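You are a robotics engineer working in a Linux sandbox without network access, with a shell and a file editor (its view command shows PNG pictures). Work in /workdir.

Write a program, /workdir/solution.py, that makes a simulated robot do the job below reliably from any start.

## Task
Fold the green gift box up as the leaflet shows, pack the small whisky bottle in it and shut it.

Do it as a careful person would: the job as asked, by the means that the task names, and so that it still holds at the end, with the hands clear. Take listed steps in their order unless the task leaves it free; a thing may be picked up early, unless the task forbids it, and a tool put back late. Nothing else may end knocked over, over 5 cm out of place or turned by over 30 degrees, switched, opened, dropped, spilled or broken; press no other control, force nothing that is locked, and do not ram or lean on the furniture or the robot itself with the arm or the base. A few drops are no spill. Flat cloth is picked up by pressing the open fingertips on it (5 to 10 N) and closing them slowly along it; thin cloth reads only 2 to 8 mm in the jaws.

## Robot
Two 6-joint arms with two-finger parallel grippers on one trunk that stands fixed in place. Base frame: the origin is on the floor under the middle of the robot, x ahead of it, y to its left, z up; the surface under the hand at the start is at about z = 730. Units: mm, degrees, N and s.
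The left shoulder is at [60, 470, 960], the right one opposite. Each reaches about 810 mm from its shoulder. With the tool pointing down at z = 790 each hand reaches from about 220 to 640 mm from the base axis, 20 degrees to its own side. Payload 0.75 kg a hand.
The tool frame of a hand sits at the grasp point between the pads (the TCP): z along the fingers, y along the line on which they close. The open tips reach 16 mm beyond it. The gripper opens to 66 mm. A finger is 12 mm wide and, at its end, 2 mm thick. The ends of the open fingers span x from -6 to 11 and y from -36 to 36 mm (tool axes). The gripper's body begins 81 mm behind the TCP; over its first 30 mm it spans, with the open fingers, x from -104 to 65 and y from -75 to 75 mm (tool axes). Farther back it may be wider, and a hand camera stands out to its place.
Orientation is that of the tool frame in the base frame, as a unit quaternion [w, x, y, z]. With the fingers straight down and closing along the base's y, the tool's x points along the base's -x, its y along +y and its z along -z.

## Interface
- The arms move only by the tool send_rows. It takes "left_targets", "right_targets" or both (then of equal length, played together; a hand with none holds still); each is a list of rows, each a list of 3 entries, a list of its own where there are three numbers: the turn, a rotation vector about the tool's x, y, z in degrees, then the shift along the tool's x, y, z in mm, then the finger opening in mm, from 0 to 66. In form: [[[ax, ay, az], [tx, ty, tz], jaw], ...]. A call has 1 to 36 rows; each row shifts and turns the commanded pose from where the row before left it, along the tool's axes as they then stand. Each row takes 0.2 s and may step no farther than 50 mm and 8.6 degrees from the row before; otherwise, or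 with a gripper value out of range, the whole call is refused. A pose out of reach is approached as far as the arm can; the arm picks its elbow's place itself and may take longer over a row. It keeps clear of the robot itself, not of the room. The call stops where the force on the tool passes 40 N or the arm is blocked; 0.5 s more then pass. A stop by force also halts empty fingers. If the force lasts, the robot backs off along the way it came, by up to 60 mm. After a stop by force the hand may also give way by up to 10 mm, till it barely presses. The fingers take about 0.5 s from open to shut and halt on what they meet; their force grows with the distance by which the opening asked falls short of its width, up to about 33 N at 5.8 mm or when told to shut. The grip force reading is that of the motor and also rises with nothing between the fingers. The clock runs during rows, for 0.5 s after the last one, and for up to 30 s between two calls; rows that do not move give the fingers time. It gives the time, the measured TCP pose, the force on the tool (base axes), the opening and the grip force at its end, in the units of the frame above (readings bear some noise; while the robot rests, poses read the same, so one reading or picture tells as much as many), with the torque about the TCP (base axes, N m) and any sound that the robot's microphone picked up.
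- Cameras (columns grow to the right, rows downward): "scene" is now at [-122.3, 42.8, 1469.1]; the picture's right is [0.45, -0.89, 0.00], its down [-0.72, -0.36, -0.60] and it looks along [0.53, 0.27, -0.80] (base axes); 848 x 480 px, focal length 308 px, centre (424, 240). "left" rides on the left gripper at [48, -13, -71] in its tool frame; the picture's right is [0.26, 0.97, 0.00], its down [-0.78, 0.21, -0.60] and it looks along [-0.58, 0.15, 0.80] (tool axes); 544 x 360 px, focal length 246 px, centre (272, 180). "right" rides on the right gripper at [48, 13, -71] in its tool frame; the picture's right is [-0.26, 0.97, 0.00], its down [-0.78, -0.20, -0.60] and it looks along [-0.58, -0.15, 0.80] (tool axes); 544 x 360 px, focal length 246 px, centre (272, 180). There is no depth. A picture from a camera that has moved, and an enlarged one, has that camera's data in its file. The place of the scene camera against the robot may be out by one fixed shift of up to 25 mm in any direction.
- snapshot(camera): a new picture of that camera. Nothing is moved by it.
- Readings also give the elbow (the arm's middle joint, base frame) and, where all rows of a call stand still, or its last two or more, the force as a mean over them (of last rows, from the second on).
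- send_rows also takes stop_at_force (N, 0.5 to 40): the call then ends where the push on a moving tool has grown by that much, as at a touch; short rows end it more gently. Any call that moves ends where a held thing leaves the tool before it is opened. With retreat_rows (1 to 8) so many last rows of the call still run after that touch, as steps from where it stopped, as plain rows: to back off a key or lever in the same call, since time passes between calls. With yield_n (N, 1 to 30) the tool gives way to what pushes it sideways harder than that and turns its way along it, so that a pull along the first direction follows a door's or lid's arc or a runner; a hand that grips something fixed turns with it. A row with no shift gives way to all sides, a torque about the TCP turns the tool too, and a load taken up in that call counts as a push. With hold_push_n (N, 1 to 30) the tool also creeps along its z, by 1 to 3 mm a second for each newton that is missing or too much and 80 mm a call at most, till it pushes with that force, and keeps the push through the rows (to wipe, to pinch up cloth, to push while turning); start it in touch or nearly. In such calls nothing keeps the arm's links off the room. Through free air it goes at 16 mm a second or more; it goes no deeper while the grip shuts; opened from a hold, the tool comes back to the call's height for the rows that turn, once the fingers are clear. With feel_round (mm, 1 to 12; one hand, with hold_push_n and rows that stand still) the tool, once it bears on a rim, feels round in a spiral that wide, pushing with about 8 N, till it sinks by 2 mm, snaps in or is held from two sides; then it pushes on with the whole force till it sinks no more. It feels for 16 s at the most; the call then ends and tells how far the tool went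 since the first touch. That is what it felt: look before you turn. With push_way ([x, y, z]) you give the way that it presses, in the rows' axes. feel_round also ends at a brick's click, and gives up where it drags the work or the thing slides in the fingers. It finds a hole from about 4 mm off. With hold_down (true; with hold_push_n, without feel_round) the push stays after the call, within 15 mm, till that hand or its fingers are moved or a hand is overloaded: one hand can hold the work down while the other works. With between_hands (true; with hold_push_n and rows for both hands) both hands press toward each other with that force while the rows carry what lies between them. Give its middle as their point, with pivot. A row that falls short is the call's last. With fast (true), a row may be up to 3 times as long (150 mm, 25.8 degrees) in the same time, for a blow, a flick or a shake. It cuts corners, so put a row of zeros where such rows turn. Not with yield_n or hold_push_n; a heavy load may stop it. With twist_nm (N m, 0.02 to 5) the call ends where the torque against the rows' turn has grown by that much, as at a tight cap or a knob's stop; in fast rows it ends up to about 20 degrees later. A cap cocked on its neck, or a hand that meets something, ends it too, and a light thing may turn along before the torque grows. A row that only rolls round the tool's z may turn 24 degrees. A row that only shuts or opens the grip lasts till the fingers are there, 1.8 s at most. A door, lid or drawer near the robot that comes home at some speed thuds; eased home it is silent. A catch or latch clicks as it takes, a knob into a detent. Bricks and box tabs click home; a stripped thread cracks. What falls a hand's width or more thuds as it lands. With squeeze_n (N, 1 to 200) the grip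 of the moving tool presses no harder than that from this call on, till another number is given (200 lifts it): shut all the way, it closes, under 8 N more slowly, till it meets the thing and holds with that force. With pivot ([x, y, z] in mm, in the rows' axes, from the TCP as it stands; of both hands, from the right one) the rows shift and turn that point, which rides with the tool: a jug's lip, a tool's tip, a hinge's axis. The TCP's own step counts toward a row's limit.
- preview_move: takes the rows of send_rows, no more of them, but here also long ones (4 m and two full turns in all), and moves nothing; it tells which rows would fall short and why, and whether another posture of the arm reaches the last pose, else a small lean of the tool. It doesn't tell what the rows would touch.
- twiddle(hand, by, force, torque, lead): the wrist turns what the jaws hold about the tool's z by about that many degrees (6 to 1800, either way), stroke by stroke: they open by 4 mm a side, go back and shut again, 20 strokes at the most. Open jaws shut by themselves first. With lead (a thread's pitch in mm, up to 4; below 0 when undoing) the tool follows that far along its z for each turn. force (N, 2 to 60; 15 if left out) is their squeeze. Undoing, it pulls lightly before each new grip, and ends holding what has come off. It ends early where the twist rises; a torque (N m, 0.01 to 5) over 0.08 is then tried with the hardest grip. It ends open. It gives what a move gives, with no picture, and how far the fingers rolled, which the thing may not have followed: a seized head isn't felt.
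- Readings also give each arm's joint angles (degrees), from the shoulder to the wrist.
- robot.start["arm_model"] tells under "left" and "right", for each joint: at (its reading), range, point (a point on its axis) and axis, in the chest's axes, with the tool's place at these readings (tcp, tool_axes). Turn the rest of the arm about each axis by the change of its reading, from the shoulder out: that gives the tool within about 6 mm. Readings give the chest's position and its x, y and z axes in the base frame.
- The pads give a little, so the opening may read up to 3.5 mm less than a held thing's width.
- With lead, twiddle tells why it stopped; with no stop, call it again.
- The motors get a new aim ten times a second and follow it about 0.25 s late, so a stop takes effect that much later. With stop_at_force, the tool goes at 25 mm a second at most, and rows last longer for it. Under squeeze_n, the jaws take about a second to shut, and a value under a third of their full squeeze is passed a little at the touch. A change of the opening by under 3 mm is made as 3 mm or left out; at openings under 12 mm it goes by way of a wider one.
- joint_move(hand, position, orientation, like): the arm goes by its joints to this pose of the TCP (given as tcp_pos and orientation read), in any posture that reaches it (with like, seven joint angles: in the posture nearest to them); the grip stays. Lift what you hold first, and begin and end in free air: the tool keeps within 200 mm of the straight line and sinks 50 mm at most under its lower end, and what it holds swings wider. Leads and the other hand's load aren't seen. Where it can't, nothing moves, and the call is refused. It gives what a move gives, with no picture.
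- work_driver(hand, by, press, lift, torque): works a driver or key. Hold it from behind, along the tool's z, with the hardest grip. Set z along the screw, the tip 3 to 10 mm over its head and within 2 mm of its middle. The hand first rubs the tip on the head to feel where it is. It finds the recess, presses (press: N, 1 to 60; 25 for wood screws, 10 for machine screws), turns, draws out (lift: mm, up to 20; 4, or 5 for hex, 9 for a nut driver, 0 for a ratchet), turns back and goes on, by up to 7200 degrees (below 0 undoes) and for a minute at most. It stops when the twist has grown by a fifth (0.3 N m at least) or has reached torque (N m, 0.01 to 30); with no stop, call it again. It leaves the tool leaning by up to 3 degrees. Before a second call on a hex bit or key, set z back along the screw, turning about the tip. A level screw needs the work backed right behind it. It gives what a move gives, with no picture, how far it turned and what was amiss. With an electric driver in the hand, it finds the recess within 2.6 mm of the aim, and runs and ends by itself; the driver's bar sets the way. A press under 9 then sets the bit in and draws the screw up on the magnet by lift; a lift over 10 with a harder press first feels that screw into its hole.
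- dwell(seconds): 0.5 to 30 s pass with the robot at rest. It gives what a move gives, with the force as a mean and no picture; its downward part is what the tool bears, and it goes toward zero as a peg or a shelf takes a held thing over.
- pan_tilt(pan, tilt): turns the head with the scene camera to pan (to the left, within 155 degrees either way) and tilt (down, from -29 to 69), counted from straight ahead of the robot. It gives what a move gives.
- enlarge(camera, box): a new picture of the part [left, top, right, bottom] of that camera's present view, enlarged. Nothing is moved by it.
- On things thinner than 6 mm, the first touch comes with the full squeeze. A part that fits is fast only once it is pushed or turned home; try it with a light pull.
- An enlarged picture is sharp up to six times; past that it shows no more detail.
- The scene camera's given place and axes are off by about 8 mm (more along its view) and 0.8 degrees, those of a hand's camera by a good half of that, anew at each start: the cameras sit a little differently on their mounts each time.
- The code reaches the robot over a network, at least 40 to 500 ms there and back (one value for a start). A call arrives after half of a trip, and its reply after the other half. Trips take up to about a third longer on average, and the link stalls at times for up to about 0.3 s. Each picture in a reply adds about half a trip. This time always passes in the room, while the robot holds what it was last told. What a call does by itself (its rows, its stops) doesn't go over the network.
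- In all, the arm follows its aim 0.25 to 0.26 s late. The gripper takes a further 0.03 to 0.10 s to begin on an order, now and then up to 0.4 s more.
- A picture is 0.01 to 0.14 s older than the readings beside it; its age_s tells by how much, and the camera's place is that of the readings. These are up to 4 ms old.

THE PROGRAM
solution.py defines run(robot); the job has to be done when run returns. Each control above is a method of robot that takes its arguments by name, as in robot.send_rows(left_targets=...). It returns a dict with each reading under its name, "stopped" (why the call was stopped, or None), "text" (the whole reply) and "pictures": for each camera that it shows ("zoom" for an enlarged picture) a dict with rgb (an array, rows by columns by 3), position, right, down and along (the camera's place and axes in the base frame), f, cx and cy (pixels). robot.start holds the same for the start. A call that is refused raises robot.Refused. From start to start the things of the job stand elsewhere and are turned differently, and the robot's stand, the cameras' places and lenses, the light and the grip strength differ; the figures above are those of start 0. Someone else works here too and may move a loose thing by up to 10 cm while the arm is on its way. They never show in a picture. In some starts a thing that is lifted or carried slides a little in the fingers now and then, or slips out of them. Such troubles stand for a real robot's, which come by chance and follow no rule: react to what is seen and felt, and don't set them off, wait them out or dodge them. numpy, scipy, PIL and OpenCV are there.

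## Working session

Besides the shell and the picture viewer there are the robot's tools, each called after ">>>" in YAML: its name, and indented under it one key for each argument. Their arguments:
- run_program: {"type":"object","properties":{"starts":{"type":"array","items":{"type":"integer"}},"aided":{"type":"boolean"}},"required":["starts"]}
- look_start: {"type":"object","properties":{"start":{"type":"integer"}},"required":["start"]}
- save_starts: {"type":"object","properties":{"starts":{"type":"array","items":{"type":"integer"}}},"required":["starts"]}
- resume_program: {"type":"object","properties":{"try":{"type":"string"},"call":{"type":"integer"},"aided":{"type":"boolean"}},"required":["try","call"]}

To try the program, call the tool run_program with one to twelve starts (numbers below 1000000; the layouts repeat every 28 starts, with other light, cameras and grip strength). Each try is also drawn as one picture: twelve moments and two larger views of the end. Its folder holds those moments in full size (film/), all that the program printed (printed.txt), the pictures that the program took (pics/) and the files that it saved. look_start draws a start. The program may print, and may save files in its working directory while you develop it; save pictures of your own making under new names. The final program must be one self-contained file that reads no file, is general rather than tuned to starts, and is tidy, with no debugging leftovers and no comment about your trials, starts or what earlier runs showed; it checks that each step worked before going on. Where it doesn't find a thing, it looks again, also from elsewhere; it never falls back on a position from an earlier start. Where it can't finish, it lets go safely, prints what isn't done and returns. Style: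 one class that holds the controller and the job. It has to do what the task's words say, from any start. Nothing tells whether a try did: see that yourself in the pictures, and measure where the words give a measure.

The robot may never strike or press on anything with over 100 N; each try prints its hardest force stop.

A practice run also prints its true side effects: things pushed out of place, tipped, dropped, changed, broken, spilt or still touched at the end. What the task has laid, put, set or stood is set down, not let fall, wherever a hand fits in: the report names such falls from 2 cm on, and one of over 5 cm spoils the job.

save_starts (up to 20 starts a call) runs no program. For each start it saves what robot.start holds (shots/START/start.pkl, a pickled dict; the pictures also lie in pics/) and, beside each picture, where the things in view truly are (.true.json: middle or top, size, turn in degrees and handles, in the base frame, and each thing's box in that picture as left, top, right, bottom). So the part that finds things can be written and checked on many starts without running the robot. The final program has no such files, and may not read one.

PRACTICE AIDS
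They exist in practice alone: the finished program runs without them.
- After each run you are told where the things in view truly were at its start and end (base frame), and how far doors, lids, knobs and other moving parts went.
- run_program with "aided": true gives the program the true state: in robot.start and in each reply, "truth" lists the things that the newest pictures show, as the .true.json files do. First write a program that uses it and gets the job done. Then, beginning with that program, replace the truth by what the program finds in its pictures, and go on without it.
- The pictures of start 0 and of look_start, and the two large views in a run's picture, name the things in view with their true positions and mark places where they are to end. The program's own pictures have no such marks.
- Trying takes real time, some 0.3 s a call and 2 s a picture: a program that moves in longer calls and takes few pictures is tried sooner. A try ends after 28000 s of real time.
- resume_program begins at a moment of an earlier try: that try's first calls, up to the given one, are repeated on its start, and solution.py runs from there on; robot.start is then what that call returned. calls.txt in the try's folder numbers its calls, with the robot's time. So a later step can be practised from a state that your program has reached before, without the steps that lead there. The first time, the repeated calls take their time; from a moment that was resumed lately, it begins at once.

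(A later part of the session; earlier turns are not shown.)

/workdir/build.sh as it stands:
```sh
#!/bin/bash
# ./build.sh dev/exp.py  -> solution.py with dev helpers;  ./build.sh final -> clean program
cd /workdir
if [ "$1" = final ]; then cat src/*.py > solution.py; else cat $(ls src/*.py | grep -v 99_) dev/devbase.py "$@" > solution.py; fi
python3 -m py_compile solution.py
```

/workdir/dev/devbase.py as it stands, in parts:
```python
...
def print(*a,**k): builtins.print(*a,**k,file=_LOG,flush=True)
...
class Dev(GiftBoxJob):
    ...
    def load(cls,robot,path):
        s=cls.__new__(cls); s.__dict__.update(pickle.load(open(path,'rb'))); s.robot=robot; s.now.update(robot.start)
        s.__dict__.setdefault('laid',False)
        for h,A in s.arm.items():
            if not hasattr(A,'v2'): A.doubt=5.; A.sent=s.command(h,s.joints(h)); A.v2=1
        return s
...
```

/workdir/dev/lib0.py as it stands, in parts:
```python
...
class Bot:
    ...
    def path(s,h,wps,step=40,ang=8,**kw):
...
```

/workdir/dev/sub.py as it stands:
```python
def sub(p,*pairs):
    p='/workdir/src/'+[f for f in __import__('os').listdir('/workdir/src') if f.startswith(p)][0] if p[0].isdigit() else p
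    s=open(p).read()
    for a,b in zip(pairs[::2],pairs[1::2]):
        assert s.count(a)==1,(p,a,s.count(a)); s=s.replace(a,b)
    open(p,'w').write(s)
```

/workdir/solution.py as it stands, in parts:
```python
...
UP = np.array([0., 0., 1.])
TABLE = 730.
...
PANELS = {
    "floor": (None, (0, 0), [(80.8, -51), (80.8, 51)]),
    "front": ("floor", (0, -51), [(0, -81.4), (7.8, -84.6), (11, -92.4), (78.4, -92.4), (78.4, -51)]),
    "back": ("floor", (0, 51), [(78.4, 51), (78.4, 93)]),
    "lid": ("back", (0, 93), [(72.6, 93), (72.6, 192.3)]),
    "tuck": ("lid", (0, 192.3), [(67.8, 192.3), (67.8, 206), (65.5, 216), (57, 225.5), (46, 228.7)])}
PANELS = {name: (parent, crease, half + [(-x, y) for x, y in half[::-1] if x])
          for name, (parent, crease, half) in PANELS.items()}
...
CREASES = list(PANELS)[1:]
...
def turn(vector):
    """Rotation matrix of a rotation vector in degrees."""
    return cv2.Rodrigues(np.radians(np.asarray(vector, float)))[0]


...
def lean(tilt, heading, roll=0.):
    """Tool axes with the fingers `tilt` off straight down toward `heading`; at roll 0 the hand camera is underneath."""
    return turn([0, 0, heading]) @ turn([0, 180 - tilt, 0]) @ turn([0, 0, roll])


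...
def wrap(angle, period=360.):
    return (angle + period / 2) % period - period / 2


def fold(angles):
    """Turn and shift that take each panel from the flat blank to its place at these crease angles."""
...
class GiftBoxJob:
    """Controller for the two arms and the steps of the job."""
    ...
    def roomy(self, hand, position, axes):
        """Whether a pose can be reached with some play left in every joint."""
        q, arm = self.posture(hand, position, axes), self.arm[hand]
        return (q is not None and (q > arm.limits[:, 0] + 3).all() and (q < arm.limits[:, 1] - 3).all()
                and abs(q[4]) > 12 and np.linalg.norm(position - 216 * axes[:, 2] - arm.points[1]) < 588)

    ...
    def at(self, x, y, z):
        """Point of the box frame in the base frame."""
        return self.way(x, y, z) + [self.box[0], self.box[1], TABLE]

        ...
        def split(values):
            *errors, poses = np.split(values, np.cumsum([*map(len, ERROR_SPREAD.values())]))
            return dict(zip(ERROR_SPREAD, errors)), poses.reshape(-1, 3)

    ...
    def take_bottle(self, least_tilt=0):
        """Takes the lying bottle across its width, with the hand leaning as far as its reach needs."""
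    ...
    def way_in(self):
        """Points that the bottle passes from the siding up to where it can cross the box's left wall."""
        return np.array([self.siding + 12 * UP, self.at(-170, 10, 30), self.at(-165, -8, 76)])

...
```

View /tmp/a.png

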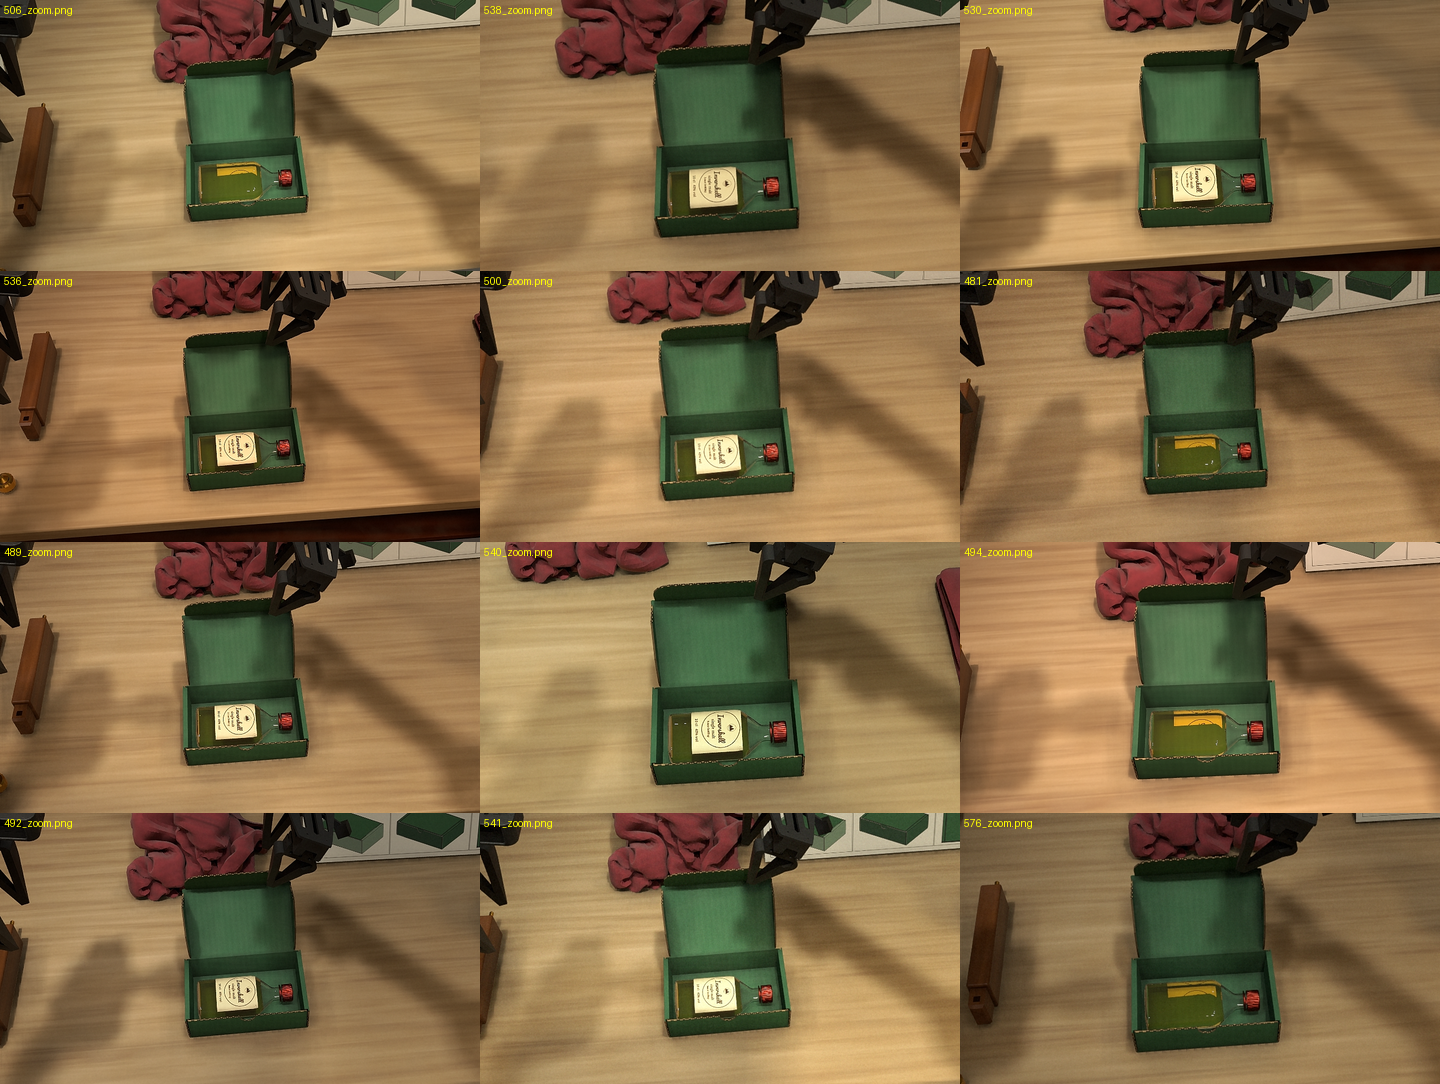

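View /tmp/b.png

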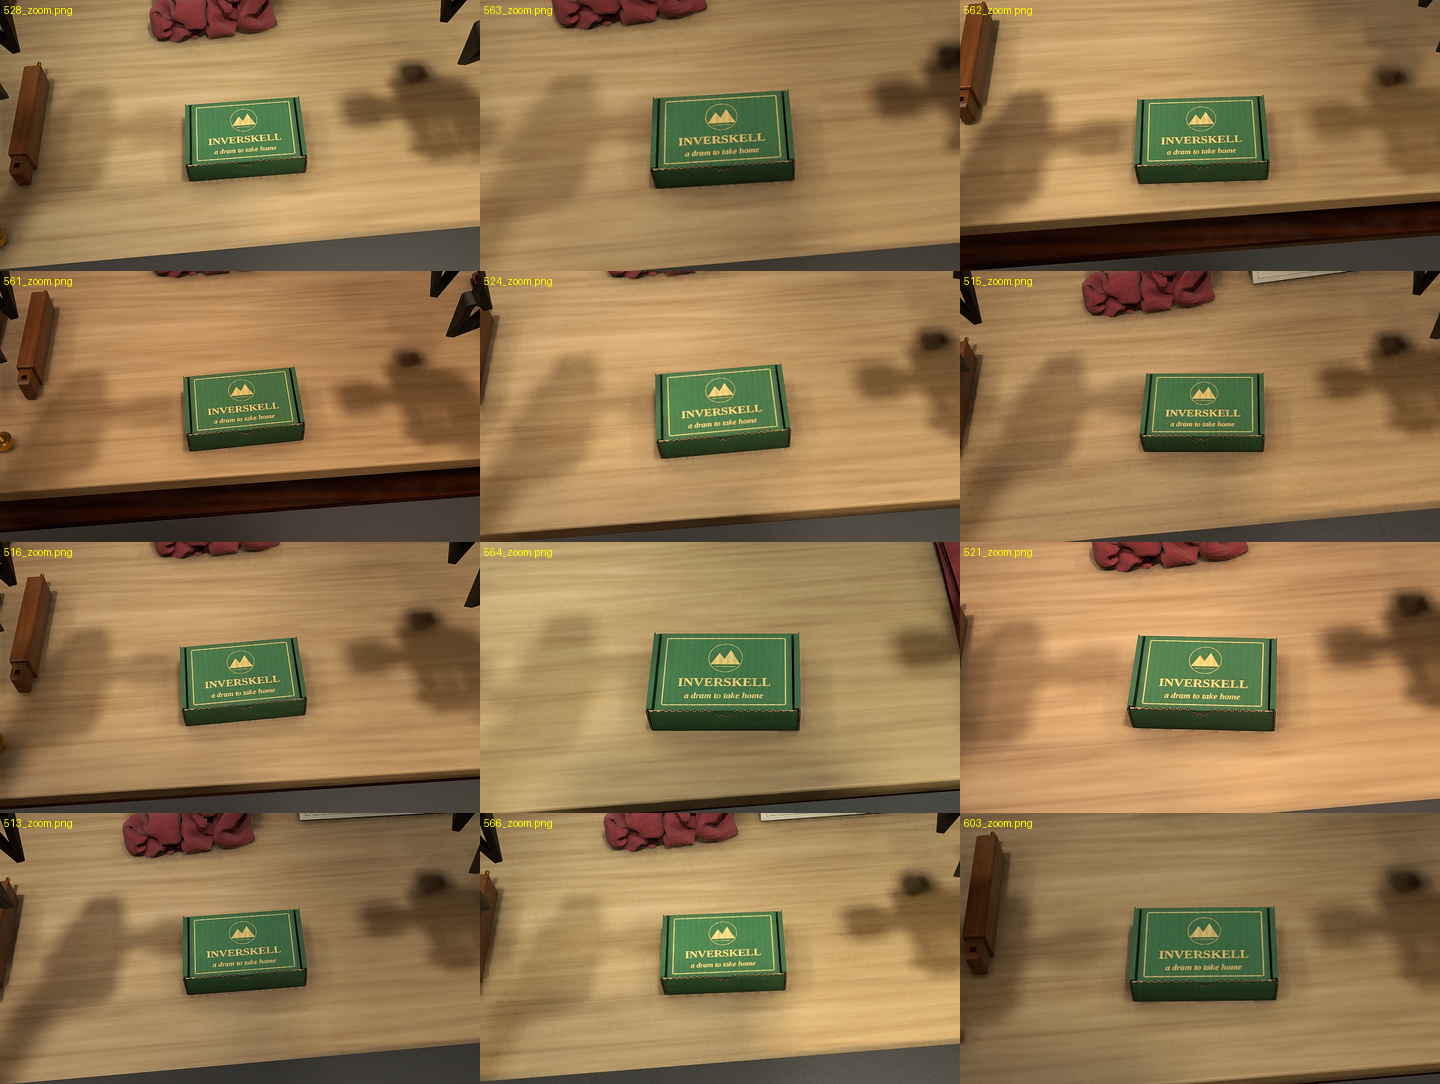

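View /tmp/c.png

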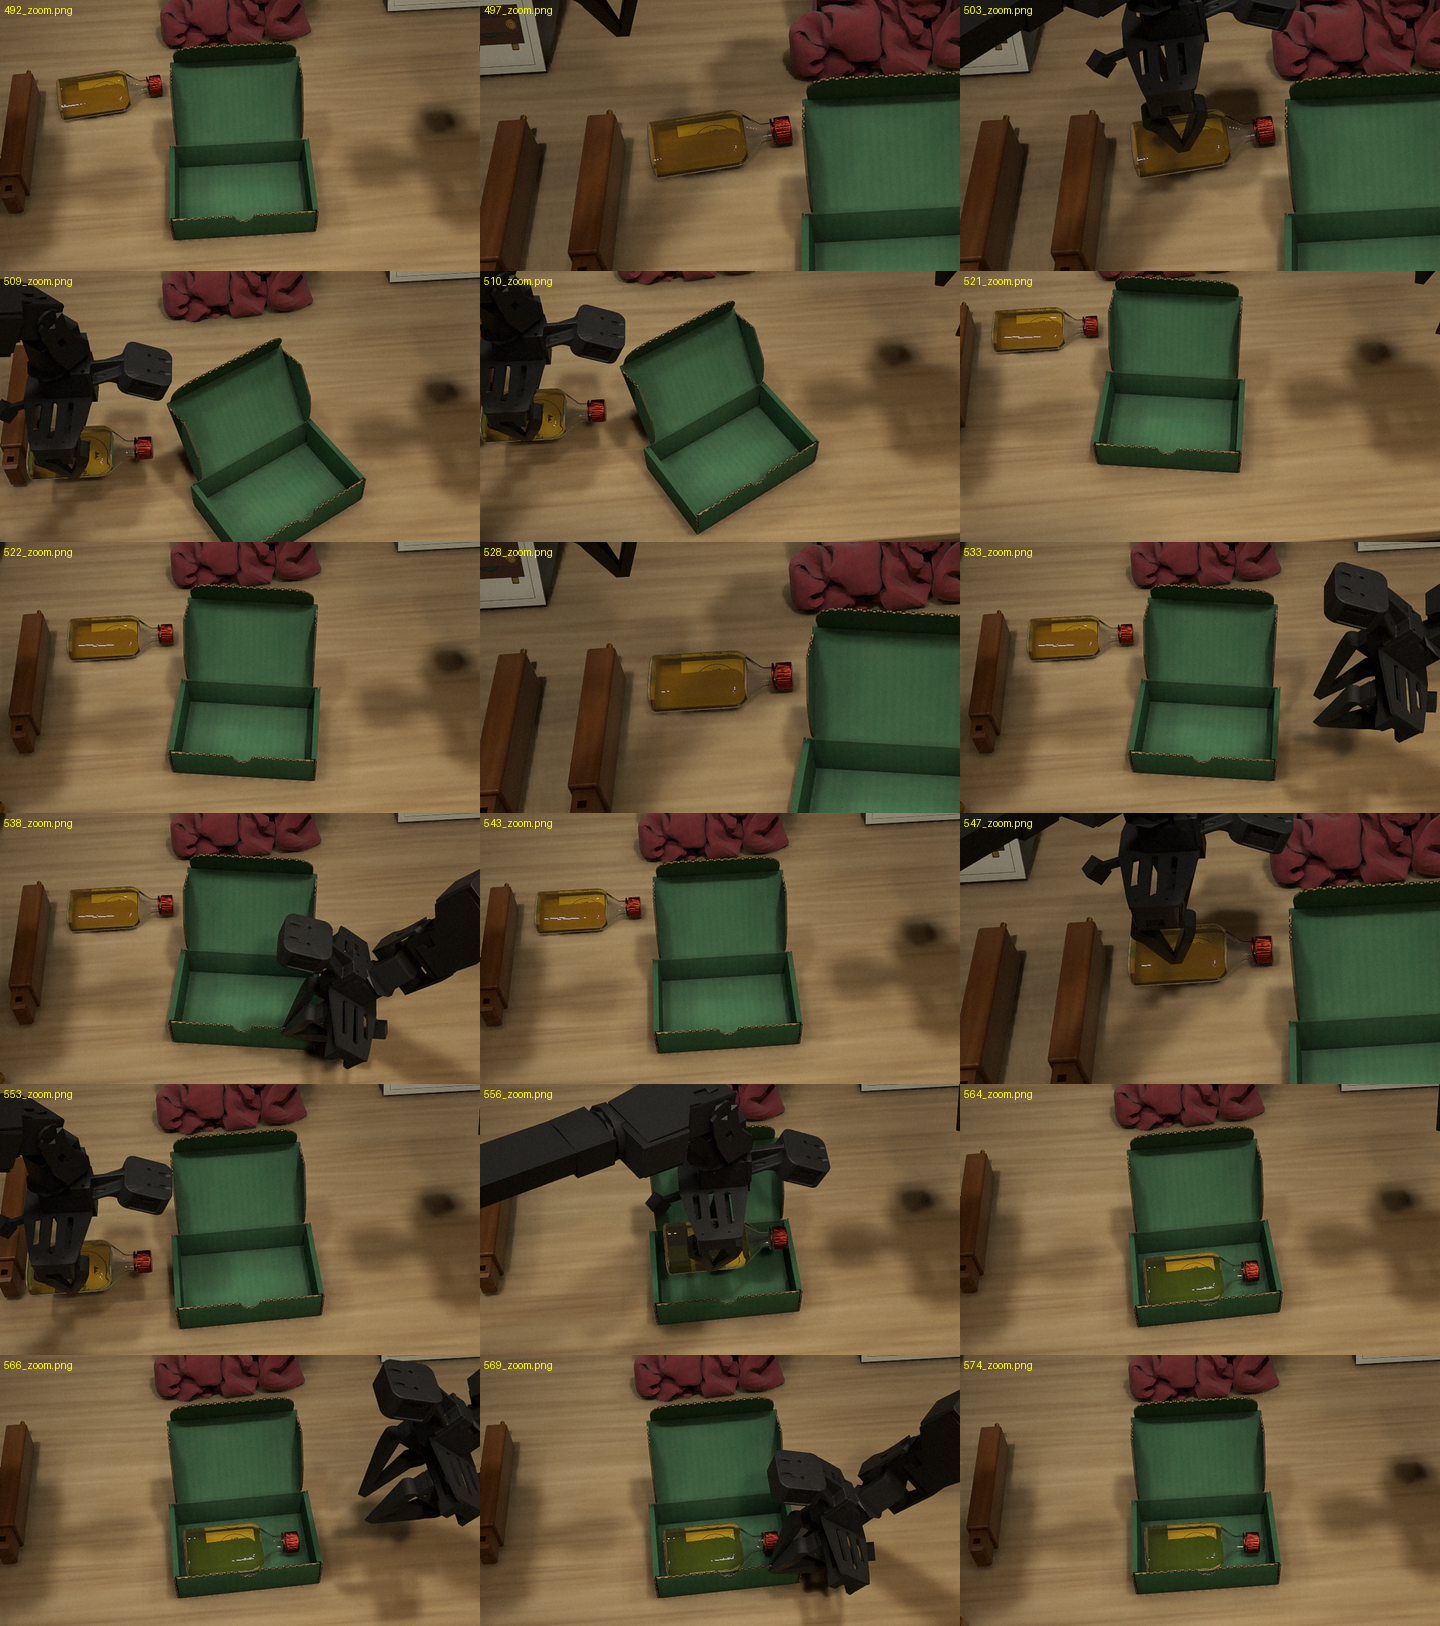

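```bash
cd /workdir && cat > /tmp/clear.py <<'EOF'
import sys, pickle, glob, json
sys.path.insert(0,'.')
import numpy as np
from solution import *
class R: pass
r=R(); r.start=pickle.load(open(sorted(glob.glob('shots/*/start.pkl'))[0],'rb'))
j=GiftBoxJob(r)
# lid, tuck, wing points in the box frame
def lidpts(lid=-33,tuck=57):
    pl=fold({**dict.fromkeys(CREASES,90),"lid":lid,"tuck":tuck}); pts=[]
    for n in ("lid","tuck","left wing","back"):
        rot,sh=pl[n]; o=np.array(PANELS[n][2])
        for a,b in zip(o,np.roll(o,-1,0)):
            pts+= [rot@[*p,0]+sh for p in np.linspace(a,b,30)]
    return np.array(pts)
def clearance(py,least,boxdy=0,boty=0,pts=None):
    sid=np.array([550,max(py+228,150),TABLE+15]); j.siding=sid; j.box=np.array([388,min(12,12+py/4)+boxdy,-90.])
    bottle=np.r_[sid+[0,boty,0],-90,90]
    middle=bottle[:3]+14*lean(-90,-90)[:,2]
    tl=list(range(least,41,5))
    leans=[turn([0,min(34-t,0),0])@lean(t,-90) for t in tl]
    k=next((k for k,a in enumerate(leans) if j.roomy("left",middle+80*UP,a)),len(tl)-1); axes=leans[k]
    grip=middle+10*axes[:,2]; off=grip-bottle[:3]
    way=[grip,grip+12*UP]+[p+off for p in (pts(j) if pts else j.way_in()[1:])]
    L=np.array([j.at(*p) for p in lidpts()]); best=1e9; cap=1e9
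    for a,b in zip(way,way[1:]):
        for t in np.linspace(a,b,40):
            q=(L-t)@axes
            d=np.maximum(np.maximum([-104,-28,-150]-q,q-[0,28,-108]),0)
            best=min(best,np.linalg.norm(d,axis=1).min())
            cap=min(cap,np.linalg.norm(L-(t-off+[0,-57,0]),axis=1).min()-14)
    ok=all(j.roomy("left",p,axes) for p in way+[j.at(0,-8,80)+off,j.at(0,-2,16)+off])
    return tl[k],round(best),round(cap),ok, np.round(off)
for py in (12,-30,-60,-78,-100):
    print(py,[ (least,clearance(py,least)[:4],clearance(py,least,12,-5)[1:3]) for least in (0,20,25,30)])
print(clearance(12,0))
EOF
python3 /tmp/clear.py; for s in 80 86 91; do python3 - <<EOF
import glob,json,numpy as np
fs=sorted(glob.glob('runs/077_start$s/pics/*_left.json'),key=lambda f:int(f.split('/')[-1].split('_')[0]))[-9:]
M=np.array([[.26,.97,0],[-.78,.21,-.6],[-.58,.15,.8]])
for f in fs:
    d=json.load(open(f)); A=np.c_[d['right'],d['down'],d['along']]@M
    print($s,f[-13:],np.round(np.array(d['position'])-A@[48,-13,-87]),round(np.degrees(np.arccos(min(1,-A[2,2]/np.linalg.norm(A[:,2]))))))
EOF
done
```

```text
12 [(0, (0, 16, 33, True), (14, 30)), (20, (20, 61, 33, True), (60, 30)), (25, (25, 73, 33, True), (72, 30)), (30, (30, 84, 33, True), (84, 30))]
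-30 [(0, (0, 11, 27, True), (8, 22)), (20, (20, 57, 27, True), (55, 22)), (25, (25, 70, 27, True), (67, 22)), (30, (30, 82, 27, True), (80, 22))]
-60 [(0, (0, 7, 21, True), (0, 16)), (20, (20, 54, 21, True), (42, 16)), (25, (25, 66, 21, True), (55, 16)), (30, (30, 79, 21, True), (67, 16))]
-78 [(0, (0, 0, 17, True), (0, 12)), (20, (20, 45, 17, True), (32, 12)), (25, (25, 57, 17, True), (44, 12)), (30, (30, 70, 17, True), (56, 12))]
-100 [(0, (0, 2, 19, True), (0, 14)), (20, (20, 49, 19, True), (36, 14)), (25, (25, 61, 19, True), (49, 14)), (30, (30, 74, 19, True), (60, 14))]
(0, 16, 33, True, array([  0.,  14., -10.]))
80 392_left.json [364. 254. 936.] 16
80 427_left.json [364. 256. 936.] 16
80 453_left.json [363. 255. 936.] 16
80 477_left.json [363. 253. 937.] 16
80 482_left.json [545. 219. 924.] 3
80 489_left.json [547. 191. 770.] 2
80 495_left.json [377. 185. 791.] 3
80 498_left.json [378.  21. 800.] 3
80 529_left.json [364. 255. 936.] 16
86 382_left.json [370. 251. 938.] 17
86 417_left.json [368. 251. 938.] 17
86 439_left.json [370. 250. 939.] 17
86 461_left.json [371. 251. 939.] 17
86 466_left.json [547. 221. 926.] 2
86 472_left.json [547. 190. 771.] 2
86 478_left.json [375. 180. 793.] 1
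86 481_left.json [376.  12. 802.] 2
86 517_left.json [370. 252. 939.] 17
91 498_left.json [544. 187. 925.] 1
91 504_left.json [560. 161. 771.] 1
91 511_left.json [386. 169. 791.] 1
91 523_left.json [374. 248. 939.] 18
91 529_left.json [535. 186. 926.] 2
91 548_left.json [555. 160. 770.] 2
91 554_left.json [381. 163. 792.] 1
91 557_left.json [379. -10. 807.] 1
91 604_left.json [375. 249. 941.] 18
```

```bash
cd /workdir && python3 - <<'EOF'
import sys; sys.path.insert(0,'dev')
from sub import sub
sub('35', '''    def take_bottle(self, least_tilt=0):
        """Takes the lying bottle across its width, with the hand leaning as far as its reach needs."""
        hand, facing = "left", wrap(self.bottle[3] + 90, 180.) - 90
''', '''    def take_bottle(self):
        """Takes the lying bottle across its width. The hand leans as its reach needs, and to clear a raised lid."""
        hand, facing, least_tilt = "left", wrap(self.bottle[3] + 90, 180.) - 90, 20 if self.latched else 0
''', '''            self.take_bottle(20 if self.latched else 0)         # leaning, the hand is clear of the raised lid
''', '''            self.take_bottle()
''')
EOF
./build.sh final; diff solution.py bak/solution_077.py; python3 -m py_compile solution.py && awk 'length>120' solution.py | wc -l
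python3 - <<'EOF'
import glob,json
out={}
for f in glob.glob('shots/*/pics/*scene*.true.json'):
    s=int(f.split('/')[1]); d=json.load(open(f)); d=d if isinstance(d,list) else d.get('things',[])
    ys=[t.get('centre',t.get('middle',[0,999]))[:2] for t in d if t['name']=='end post']
    if ys: out[s%28]=min(ys,key=lambda p:p[1])
print(sorted(out.items()))
EOF
```

```text
1000,1002c1000,1002
<     def take_bottle(self):
<         """Takes the lying bottle across its width. The hand leans as its reach needs, and to clear a raised lid."""
<         hand, facing, least_tilt = "left", wrap(self.bottle[3] + 90, 180.) - 90, 20 if self.latched else 0
---
>     def take_bottle(self, least_tilt=0):
>         """Takes the lying bottle across its width, with the hand leaning as far as its reach needs."""
>         hand, facing = "left", wrap(self.bottle[3] + 90, 180.) - 90
1057c1057
<             self.take_bottle()
---
>             self.take_bottle(20 if self.latched else 0)         # leaning, the hand is clear of the raised lid
0
[(4, [446.0, 305.0]), (6, [446.0, 355.0]), (11, [446.0, 405.0]), (12, [446.0, 305.0]), (13, [496.0, 405.0]), (15, [496.0, 405.0]), (18, [496.0, 455.0]), (20, [496.0, 405.0]), (22, [446.0, 405.0]), (25, [446.0, 405.0])]
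```

>>> run_program:
  starts: [119,92,93,94,95,96,97,98,99,100,101,102]

```text
start 119: the program ran to its end; ended at 1032 s after 485 calls; force stops 0; side effects: none; picture: runs/078_start119/film.png
truly, at the start (base frame, mm): green gift box middle [394.0, -163.0, 731.0], turned -25.0 degrees; small whisky bottle middle [400.0, 105.0, 796.0], turned 4.0 degrees; green gift box inside top [395.0, -159.0, 732.0], turned -25.0 degrees; green gift box right front ear middle [455.0, -268.0, 731.0], turned to -0.0 degrees (shut 90.0, open 0.0); green gift box front wall middle [364.0, -228.0, 731.0], turned to 0.0 degrees (shut 90.0, open 0.0); green gift box right outer wall middle [486.0, -205.0, 731.0], turned to -0.0 degrees (shut 90.0, open 0.0); green gift box right wall top middle [507.0, -215.0, 731.0], turned to 0.0 degrees (shut 90.0, open 0.0); green gift box right inner wall middle [528.0, -225.0, 731.0], turned to 0.0 degrees (shut 90.0, open 0.0); green gift box left front ear middle [273.0, -184.0, 731.0], turned to -0.0 degrees (shut 90.0, open 0.0); green gift box left lid wing middle [375.0, 6.0, 731.0], turned to 0.0 degrees (shut 90.0, open 0.0); green gift box right back ear middle [514.0, -141.0, 731.0], turned to 0.0 degrees (shut 90.0, open 0.0); green gift box left outer wall middle [301.0, -120.0, 731.0], turned to -0.0 degrees (shut 90.0, open 0.0); green gift box back wall middle [424.0, -97.0, 731.0], turned to -0.0 degrees (shut 90.0, open 0.0); green gift box left back ear middle [333.0, -57.0, 731.0], turned to 0.0 degrees (shut 90.0, open 0.0); green gift box left wall top middle [280.0, -110.0, 731.0], turned to 0.0 degrees (shut 90.0, open 0.0); folded red t-shirt middle [452.0, -614.0, 759.0], turned -89.0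 degrees
truly, at the end (base frame, mm): green gift box middle [389.0, -15.0, 731.0], turned -92.0 degrees; green gift box inside top [393.0, -15.0, 732.0], turned -92.0 degrees; brass finial middle [313.0, 280.0, 743.0], turned 90.0 degrees; end post middle [496.0, 255.0, 753.0], turned 90.0 degrees; brass finial middle [313.0, 350.0, 743.0], turned 90.0 degrees; green gift box right wall top middle [386.0, -94.0, 773.0], turned to 88.5 degrees (shut 90.0, open 0.0); end post middle [496.0, 335.0, 753.0], turned 90.0 degrees; green gift box right outer wall middle [386.0, -96.0, 752.0], turned to 89.3 degrees (shut 90.0, open 0.0); green gift box right lid wing middle [384.0, -87.0, 756.0], turned to 90.2 degrees (shut 90.0, open 0.0); green gift box right inner wall middle [386.0, -91.0, 753.0], turned to 90.5 degrees (shut 90.0, open 0.0); green gift box left wall top middle [392.0, 64.0, 773.0], turned to 88.7 degrees (shut 90.0, open 0.0); green gift box left outer wall middle [393.0, 66.0, 752.0], turned to 89.3 degrees (shut 90.0, open 0.0); green gift box left lid wing middle [390.0, 57.0, 756.0], turned to 90.8 degrees (shut 90.0, open 0.0); green gift box left inner wall middle [392.0, 61.0, 753.0], turned to 90.3 degrees (shut 90.0, open 0.0); green gift box lid middle [389.0, -15.0, 771.0], turned to 90.7 degrees (shut 90.0, open 0.0); green gift box tuck flap middle [340.0, -13.0, 751.0], turned to 88.7 degrees (shut 90.0, open 0.0)
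truly, parts that move: green gift box right front ear turns from 90 (shut) to 0 (open) degrees: -0 at the start, -75.9 to 161.4 on the way, 89.4 at the end; green gift box front wall turns from 90 (shut) to 0 (open) degrees: 0 at the start, 0 to 163.1 on the way, 89.3 at the end; green gift box right outer wall turns from 90 (shut) to 0 (open) degrees: -0 at the start, -1.2 to 90.6 on the way, 89.3 at the end; green gift box right wall top turns from 90 (shut) to 0 (open) degrees: 0 at the start, -0.3 to 103.3 on the way, 88.5 at the end; green gift box right inner wall turns from 90 (shut) to 0 (open) degrees: 0 at the start, -0.1 to 107.1 on the way, 90.5 at the end; green gift box left front ear turns from 90 (shut) to 0 (open) degrees: -0 at the start, -75.9 to 160.2 on the way, 89.4 at the end; green gift box left lid wing turns from 90 (shut) to 0 (open) degrees: 0 at the start, 0 to 172 on the way, 90.8 at the end; green gift box right back ear turns from 90 (shut) to 0 (open) degrees: 0 at the start, -72.4 to 162.2 on the way, 89.4 at the end
The box is folded, packed and shut.

start 92: the program ran to its end; ended at 998 s after 483 calls; force stops 0; side effects: none; picture: runs/078_start92/film.png
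truly, at the start (base frame, mm): green gift box middle [353.0, -3.0, 731.0], turned 168.0 degrees; small whisky bottle middle [360.0, 205.0, 796.0], turned 161.0 degrees; green gift box inside top [352.0, -7.0, 732.0], turned 168.0 degrees; green gift box back wall middle [338.0, -73.0, 731.0], turned to -0.0 degrees (shut 90.0, open 0.0); green gift box lid middle [323.0, -142.0, 731.0], turned to -0.0 degrees (shut 90.0, open 0.0); green gift box left lid wing middle [407.0, -164.0, 731.0], turned to 0.0 degrees (shut 90.0, open 0.0); green gift box left back ear middle [436.0, -93.0, 731.0], turned to 0.0 degrees (shut 90.0, open 0.0); green gift box right lid wing middle [237.0, -126.0, 731.0], turned to 0.0 degrees (shut 90.0, open 0.0); green gift box right back ear middle [241.0, -50.0, 731.0], turned to 0.0 degrees (shut 90.0, open 0.0); green gift box tuck flap middle [308.0, -208.0, 731.0], turned to -0.0 degrees (shut 90.0, open 0.0); green gift box left outer wall middle [453.0, -25.0, 731.0], turned to -0.0 degrees (shut 90.0, open 0.0); green gift box right outer wall middle [254.0, 19.0, 731.0], turned to -0.0 degrees (shut 90.0, open 0.0); green gift box left wall top middle [476.0, -30.0, 731.0], turned to 0.0 degrees (shut 90.0, open 0.0); green gift box right wall top middle [231.0, 24.0, 731.0], turned to 0.0 degrees (shut 90.0, open 0.0); green gift box front wall middle [369.0, 67.0, 731.0], turned to 0.0 degrees (shut 90.0, open 0.0); green gift box left inner wall middle [498.0, -35.0, 731.0], turned to 0.0 degrees (shut 90.0, open 0.0)
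truly, at the end (base frame, mm): green gift box inside top [399.0, 12.0, 732.0], turned -91.0 degrees; green gift box left wall top middle [396.0, 91.0, 773.0], turned to 87.7 degrees (shut 90.0, open 0.0); end post middle [446.0, 405.0, 753.0], turned 90.0 degrees; green gift box left outer wall middle [396.0, 93.0, 752.0], turned to 89.3 degrees (shut 90.0, open 0.0); green gift box right wall top middle [393.0, -67.0, 773.0], turned to 89.3 degrees (shut 90.0, open 0.0); green gift box left lid wing middle [394.0, 85.0, 756.0], turned to 88.5 degrees (shut 90.0, open 0.0); green gift box left inner wall middle [396.0, 88.0, 753.0], turned to 91.3 degrees (shut 90.0, open 0.0); green gift box right outer wall middle [393.0, -69.0, 752.0], turned to 89.3 degrees (shut 90.0, open 0.0); green gift box right lid wing middle [391.0, -61.0, 756.0], turned to 90.1 degrees (shut 90.0, open 0.0); green gift box right inner wall middle [393.0, -64.0, 753.0], turned to 89.7 degrees (shut 90.0, open 0.0); folded red t-shirt middle [402.0, -464.0, 759.0], turned -89.0 degrees; brass finial middle [263.0, 430.0, 743.0], turned 90.0 degrees; folded red t-shirt middle [419.0, -459.0, 739.0], turned -91.0 degrees; green gift box lid middle [395.0, 12.0, 771.0], turned to 91.1 degrees (shut 90.0, open 0.0); end post middle [446.0, 485.0, 753.0], turned 90.0 degrees; green gift box front wall middle [343.0, 13.0, 752.0], turned to 89.3 degrees (shut 90.0, open 0.0)
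truly, parts that move: green gift box back wall turns from 90 (shut) to 0 (open) degrees: -0 at the start, -0.1 to 166.4 on the way, 91.3 at the end; green gift box lid turns from 90 (shut) to 0 (open) degrees: -0 at the start, -67.8 to 91.1 on the way, 91.1 at the end; green gift box left lid wing turns from 90 (shut) to 0 (open) degrees: 0 at the start, 0 to 171.6 on the way, 88.5 at the end; green gift box left back ear turns from 90 (shut) to 0 (open) degrees: 0 at the start, -75.6 to 163.9 on the way, 89.4 at the end; green gift box right lid wing turns from 90 (shut) to 0 (open) degrees: 0 at the start, -1.2 to 172 on the way, 90.1 at the end; green gift box right back ear turns from 90 (shut) to 0 (open) degrees: 0 at the start, -75.6 to 160.2 on the way, 89.4 at the end; green gift box tuck flap turns from 90 (shut) to 0 (open) degrees: -0 at the start, -0 to 106.1 on the way, 88.3 at the end; green gift box left outer wall turns from 90 (shut) to 0 (open) degrees: -0 at the start, -0.1 to 90.6 on the way, 89.3 at the end
The box is folded, packed and shut.

start 93: the program ran to its end; ended at 1075 s after 495 calls; force stops 0; side effects: none; picture: runs/078_start93/film.png
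truly, at the start (base frame, mm): green gift box middle [315.0, 14.0, 731.0], turned 29.0 degrees; small whisky bottle middle [399.0, 293.0, 796.0], turned 137.0 degrees; green gift box inside top [313.0, 17.0, 732.0], turned 29.0 degrees; green gift box front wall middle [350.0, -49.0, 731.0], turned to 0.0 degrees (shut 90.0, open 0.0); green gift box left front ear middle [262.0, -96.0, 731.0], turned to -0.0 degrees (shut 90.0, open 0.0); green gift box left outer wall middle [226.0, -36.0, 731.0], turned to -0.0 degrees (shut 90.0, open 0.0); green gift box right front ear middle [436.0, 1.0, 731.0], turned to -0.0 degrees (shut 90.0, open 0.0); end post middle [446.0, 455.0, 753.0], turned 90.0 degrees; green gift box right outer wall middle [404.0, 64.0, 731.0], turned to -0.0 degrees (shut 90.0, open 0.0); green gift box right lid wing middle [320.0, 184.0, 731.0], turned to 0.0 degrees (shut 90.0, open 0.0); green gift box back wall middle [279.0, 77.0, 731.0], turned to -0.0 degrees (shut 90.0, open 0.0); green gift box right wall top middle [424.0, 75.0, 731.0], turned to -0.0 degrees (shut 90.0, open 0.0); green gift box right inner wall middle [444.0, 86.0, 731.0], turned to -0.0 degrees (shut 90.0, open 0.0); green gift box right back ear middle [367.0, 124.0, 731.0], turned to 0.0 degrees (shut 90.0, open 0.0); brass finial middle [263.0, 480.0, 743.0], turned 90.0 degrees; green gift box tuck flap middle [212.0, 198.0, 731.0], turned to 0.0 degrees (shut 90.0, open 0.0)
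truly, at the end (base frame, mm): green gift box middle [385.0, 10.0, 731.0], turned -93.0 degrees; green gift box inside top [389.0, 10.0, 732.0], turned -93.0 degrees; green gift box left wall top middle [388.0, 89.0, 773.0], turned to 87.6 degrees (shut 90.0, open 0.0); folded red t-shirt middle [402.0, -414.0, 759.0], turned -89.0 degrees; green gift box right wall top middle [381.0, -69.0, 773.0], turned to 89.8 degrees (shut 90.0, open 0.0); green gift box left outer wall middle [389.0, 91.0, 752.0], turned to 89.3 degrees (shut 90.0, open 0.0); folded red t-shirt middle [419.0, -409.0, 739.0], turned -91.0 degrees; green gift box left lid wing middle [386.0, 82.0, 756.0], turned to 90.4 degrees (shut 90.0, open 0.0); green gift box left inner wall middle [388.0, 86.0, 753.0], turned to 91.4 degrees (shut 90.0, open 0.0); green gift box right outer wall middle [381.0, -71.0, 752.0], turned to 89.3 degrees (shut 90.0, open 0.0); green gift box right inner wall middle [381.0, -66.0, 753.0], turned to 89.2 degrees (shut 90.0, open 0.0); green gift box right lid wing middle [380.0, -62.0, 756.0], turned to 92.2 degrees (shut 90.0, open 0.0); end post middle [446.0, 455.0, 753.0], turned 90.0 degrees; green gift box lid middle [385.0, 10.0, 771.0], turned to 91.1 degrees (shut 90.0, open 0.0); green gift box front wall middle [334.0, 12.0, 752.0], turned to 89.3 degrees (shut 90.0, open 0.0); green gift box tuck flap middle [336.0, 12.0, 751.0], turned to 88.3 degrees (shut 90.0, open 0.0)
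truly, parts that move: green gift box front wall turns from 90 (shut) to 0 (open) degrees: 0 at the start, 0 to 162.2 on the way, 89.3 at the end; green gift box left front ear turns from 90 (shut) to 0 (open) degrees: -0 at the start, -72 to 160.3 on the way, 89.4 at the end; green gift box left outer wall turns from 90 (shut) to 0 (open) degrees: -0 at the start, -0 to 90.6 on the way, 89.3 at the end; green gift box right front ear turns from 90 (shut) to 0 (open) degrees: -0 at the start, -72 to 159.4 on the way, 89.4 at the end; green gift box right outer wall turns from 90 (shut) to 0 (open) degrees: -0 at the start, -1.6 to 90.4 on the way, 89.3 at the end; green gift box right lid wing turns from 90 (shut) to 0 (open) degrees: 0 at the start, -1.1 to 172 on the way, 92.2 at the end; green gift box back wall turns from 90 (shut) to 0 (open) degrees: -0 at the start, -0.1 to 167.3 on the way, 91.3 at the end; green gift box right wall top turns from 90 (shut) to 0 (open) degrees: -0 at the start, -1 to 102.7 on the way, 89.8 at the end
The box is folded, packed and shut.

start 94: the program ran to its end; ended at 1025 s after 470 calls; force stops 0; side effects: none; picture: runs/078_start94/film.png
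truly, at the start (base frame, mm): green gift box middle [414.0, -186.0, 731.0], turned -112.0 degrees; small whisky bottle middle [459.0, 105.0, 796.0], turned 29.0 degrees; green gift box inside top [417.0, -188.0, 732.0], turned -112.0 degrees; green gift box right back ear middle [441.0, -306.0, 731.0], turned to 0.0 degrees (shut 90.0, open 0.0); green gift box right inner wall middle [357.0, -323.0, 731.0], turned to 0.0 degrees (shut 90.0, open 0.0); green gift box right wall top middle [366.0, -302.0, 731.0], turned to 0.0 degrees (shut 90.0, open 0.0); green gift box right lid wing middle [515.0, -322.0, 731.0], turned to 0.0 degrees (shut 90.0, open 0.0); green gift box right outer wall middle [375.0, -281.0, 731.0], turned to -0.0 degrees (shut 90.0, open 0.0); folded red t-shirt middle [452.0, -564.0, 759.0], turned -89.0 degrees; folded red t-shirt middle [469.0, -559.0, 739.0], turned -91.0 degrees; green gift box right front ear middle [310.0, -252.0, 731.0], turned to -0.0 degrees (shut 90.0, open 0.0); green gift box back wall middle [480.0, -214.0, 731.0], turned to -0.0 degrees (shut 90.0, open 0.0); green gift box lid middle [546.0, -241.0, 731.0], turned to -0.0 degrees (shut 90.0, open 0.0); green gift box tuck flap middle [608.0, -266.0, 731.0], turned to -0.0 degrees (shut 90.0, open 0.0); green gift box left front ear middle [386.0, -67.0, 731.0], turned to -0.0 degrees (shut 90.0, open 0.0); green gift box front wall middle [347.0, -159.0, 731.0], turned to 0.0 degrees (shut 90.0, open 0.0)
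truly, at the end (base frame, mm): green gift box inside top [387.0, -5.0, 732.0], turned -94.0 degrees; brass finial middle [313.0, 330.0, 743.0], turned 90.0 degrees; end post middle [496.0, 305.0, 753.0], turned 90.0 degrees; green gift box right wall top middle [378.0, -83.0, 773.0], turned to 91.4 degrees (shut 90.0, open 0.0); green gift box left wall top middle [389.0, 74.0, 773.0], turned to 86.9 degrees (shut 90.0, open 0.0); green gift box right outer wall middle [377.0, -85.0, 752.0], turned to 89.3 degrees (shut 90.0, open 0.0); brass finial middle [313.0, 400.0, 743.0], turned 90.0 degrees; end post middle [496.0, 385.0, 753.0], turned 90.0 degrees; green gift box right lid wing middle [377.0, -76.0, 756.0], turned to 90.1 degrees (shut 90.0, open 0.0); green gift box right inner wall middle [378.0, -80.0, 752.0], turned to 87.6 degrees (shut 90.0, open 0.0); green gift box left outer wall middle [389.0, 77.0, 752.0], turned to 89.3 degrees (shut 90.0, open 0.0); green gift box left inner wall middle [389.0, 71.0, 753.0], turned to 92.1 degrees (shut 90.0, open 0.0); green gift box left lid wing middle [387.0, 68.0, 756.0], turned to 91.1 degrees (shut 90.0, open 0.0); green gift box lid middle [384.0, -4.0, 771.0], turned to 91.5 degrees (shut 90.0, open 0.0); green gift box back wall middle [434.0, -8.0, 752.0], turned to 90.9 degrees (shut 90.0, open 0.0); green gift box front wall middle [332.0, -1.0, 752.0], turned to 89.4 degrees (shut 90.0, open 0.0)
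truly, parts that move: green gift box right back ear turns from 90 (shut) to 0 (open) degrees: 0 at the start, -71.5 to 161.4 on the way, 89.4 at the end; green gift box right inner wall turns from 90 (shut) to 0 (open) degrees: 0 at the start, 0 to 108.4 on the way, 87.6 at the end; green gift box right wall top turns from 90 (shut) to 0 (open) degrees: 0 at the start, -0.3 to 102.2 on the way, 91.4 at the end; green gift box right lid wing turns from 90 (shut) to 0 (open) degrees: 0 at the start, 0 to 172 on the way, 90.1 at the end; green gift box right outer wall turns from 90 (shut) to 0 (open) degrees: -0 at the start, -1.5 to 90 on the way, 89.3 at the end; green gift box right front ear turns from 90 (shut) to 0 (open) degrees: -0 at the start, -80.6 to 159.3 on the way, 89.4 at the end; green gift box back wall turns from 90 (shut) to 0 (open) degrees: -0 at the start, -0 to 165.9 on the way, 90.9 at the end; green gift box lid turns from 90 (shut) to 0 (open) degrees: -0 at the start, -69.1 to 91.5 on the way, 91.5 at the end
laying the bottle by: the bottle has been moved
The box is folded, packed and shut.

start 95: the program ran to its end; ended at 1159 s after 479 calls; force stops 0; side effects: none; picture: runs/078_start95/film.png
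truly, at the start (base frame, mm): green gift box middle [328.0, -4.0, 731.0], turned -115.0 degrees; small whisky bottle middle [357.0, 220.0, 796.0], turned -96.0 degrees; green gift box inside top [331.0, -5.0, 732.0], turned -115.0 degrees; green gift box right lid wing middle [422.0, -145.0, 731.0], turned to 0.0 degrees (shut 90.0, open 0.0); green gift box right back ear middle [349.0, -124.0, 731.0], turned to 0.0 degrees (shut 90.0, open 0.0); end post middle [446.0, 405.0, 753.0], turned 90.0 degrees; green gift box lid middle [457.0, -64.0, 731.0], turned to -0.0 degrees (shut 90.0, open 0.0); green gift box back wall middle [393.0, -34.0, 731.0], turned to -0.0 degrees (shut 90.0, open 0.0); green gift box right outer wall middle [284.0, -96.0, 731.0], turned to -0.0 degrees (shut 90.0, open 0.0); green gift box right wall top middle [275.0, -117.0, 731.0], turned to 0.0 degrees (shut 90.0, open 0.0); green gift box tuck flap middle [518.0, -93.0, 731.0], turned to -0.0 degrees (shut 90.0, open 0.0); green gift box right inner wall middle [265.0, -137.0, 731.0], turned to 0.0 degrees (shut 90.0, open 0.0); green gift box left inner wall middle [391.0, 130.0, 731.0], turned to 0.0 degrees (shut 90.0, open 0.0); green gift box left lid wing middle [497.0, 14.0, 731.0], turned to 0.0 degrees (shut 90.0, open 0.0); end post middle [446.0, 485.0, 753.0], turned 90.0 degrees; green gift box left wall top middle [381.0, 110.0, 731.0], turned to 0.0 degrees (shut 90.0, open 0.0)
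truly, at the end (base frame, mm): green gift box inside top [387.0, 9.0, 732.0], turned -91.0 degrees; green gift box left wall top middle [384.0, 88.0, 773.0], turned to 88.9 degrees (shut 90.0, open 0.0); green gift box right wall top middle [381.0, -69.0, 773.0], turned to 89.1 degrees (shut 90.0, open 0.0); end post middle [446.0, 405.0, 753.0], turned 90.0 degrees; green gift box left outer wall middle [384.0, 91.0, 752.0], turned to 89.3 degrees (shut 90.0, open 0.0); green gift box left inner wall middle [384.0, 85.0, 753.0], turned to 90.1 degrees (shut 90.0, open 0.0); green gift box left lid wing middle [382.0, 81.0, 756.0], turned to 92.1 degrees (shut 90.0, open 0.0); green gift box right outer wall middle [381.0, -72.0, 752.0], turned to 89.3 degrees (shut 90.0, open 0.0); green gift box right inner wall middle [381.0, -66.0, 753.0], turned to 89.9 degrees (shut 90.0, open 0.0); green gift box right lid wing middle [379.0, -63.0, 756.0], turned to 90.0 degrees (shut 90.0, open 0.0); folded red t-shirt middle [402.0, -464.0, 759.0], turned -89.0 degrees; brass finial middle [263.0, 430.0, 743.0], turned 90.0 degrees; folded red t-shirt middle [419.0, -459.0, 739.0], turned -91.0 degrees; green gift box lid middle [383.0, 9.0, 771.0], turned to 91.1 degrees (shut 90.0, open 0.0); end post middle [446.0, 485.0, 753.0], turned 90.0 degrees; green gift box front wall middle [331.0, 11.0, 752.0], turned to 89.3 degrees (shut 90.0, open 0.0)
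truly, parts that move: green gift box right lid wing turns from 90 (shut) to 0 (open) degrees: 0 at the start, -1.3 to 169.8 on the way, 90 at the end; green gift box right back ear turns from 90 (shut) to 0 (open) degrees: 0 at the start, -80.3 to 160 on the way, 89.4 at the end; green gift box lid turns from 90 (shut) to 0 (open) degrees: -0 at the start, -70 to 91.1 on the way, 91.1 at the end; green gift box back wall turns from 90 (shut) to 0 (open) degrees: -0 at the start, -0 to 167.2 on the way, 91.3 at the end; green gift box right outer wall turns from 90 (shut) to 0 (open) degrees: -0 at the start, -2.2 to 90.2 on the way, 89.3 at the end; green gift box right wall top turns from 90 (shut) to 0 (open) degrees: 0 at the start, -0.8 to 102.1 on the way, 89.1 at the end; green gift box tuck flap turns from 90 (shut) to 0 (open) degrees: -0 at the start, -0 to 109.8 on the way, 88.3 at the end; green gift box right inner wall turns from 90 (shut) to 0 (open) degrees: 0 at the start, -0.7 to 107.8 on the way, 89.9 at the end
The box is folded, packed and shut.

start 96: the program ran to its end; ended at 963 s after 481 calls; force stops 0; side effects: none; picture: runs/078_start96/film.png
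truly, at the start (base frame, mm): green gift box middle [342.0, -49.0, 731.0], turned -142.0 degrees; small whisky bottle middle [422.0, 120.0, 796.0], turned -96.0 degrees; green gift box inside top [344.0, -52.0, 732.0], turned -142.0 degrees; green gift box right back ear middle [306.0, -165.0, 731.0], turned to 0.0 degrees (shut 90.0, open 0.0); green gift box back wall middle [386.0, -106.0, 731.0], turned to -0.0 degrees (shut 90.0, open 0.0); green gift box right outer wall middle [261.0, -111.0, 731.0], turned to -0.0 degrees (shut 90.0, open 0.0); green gift box right wall top middle [243.0, -125.0, 731.0], turned to 0.0 degrees (shut 90.0, open 0.0); green gift box right lid wing middle [361.0, -217.0, 731.0], turned to 0.0 degrees (shut 90.0, open 0.0); green gift box right inner wall middle [225.0, -139.0, 731.0], turned to 0.0 degrees (shut 90.0, open 0.0); green gift box lid middle [429.0, -162.0, 731.0], turned to -0.0 degrees (shut 90.0, open 0.0); green gift box right front ear middle [220.0, -54.0, 731.0], turned to -0.0 degrees (shut 90.0, open 0.0); green gift box front wall middle [298.0, 8.0, 731.0], turned to 0.0 degrees (shut 90.0, open 0.0); green gift box left back ear middle [464.0, -44.0, 731.0], turned to 0.0 degrees (shut 90.0, open 0.0); green gift box tuck flap middle [470.0, -216.0, 731.0], turned to -0.0 degrees (shut 90.0, open 0.0); green gift box left front ear middle [378.0, 68.0, 731.0], turned to -0.0 degrees (shut 90.0, open 0.0); green gift box left lid wing middle [500.0, -111.0, 731.0], turned to 0.0 degrees (shut 90.0, open 0.0)
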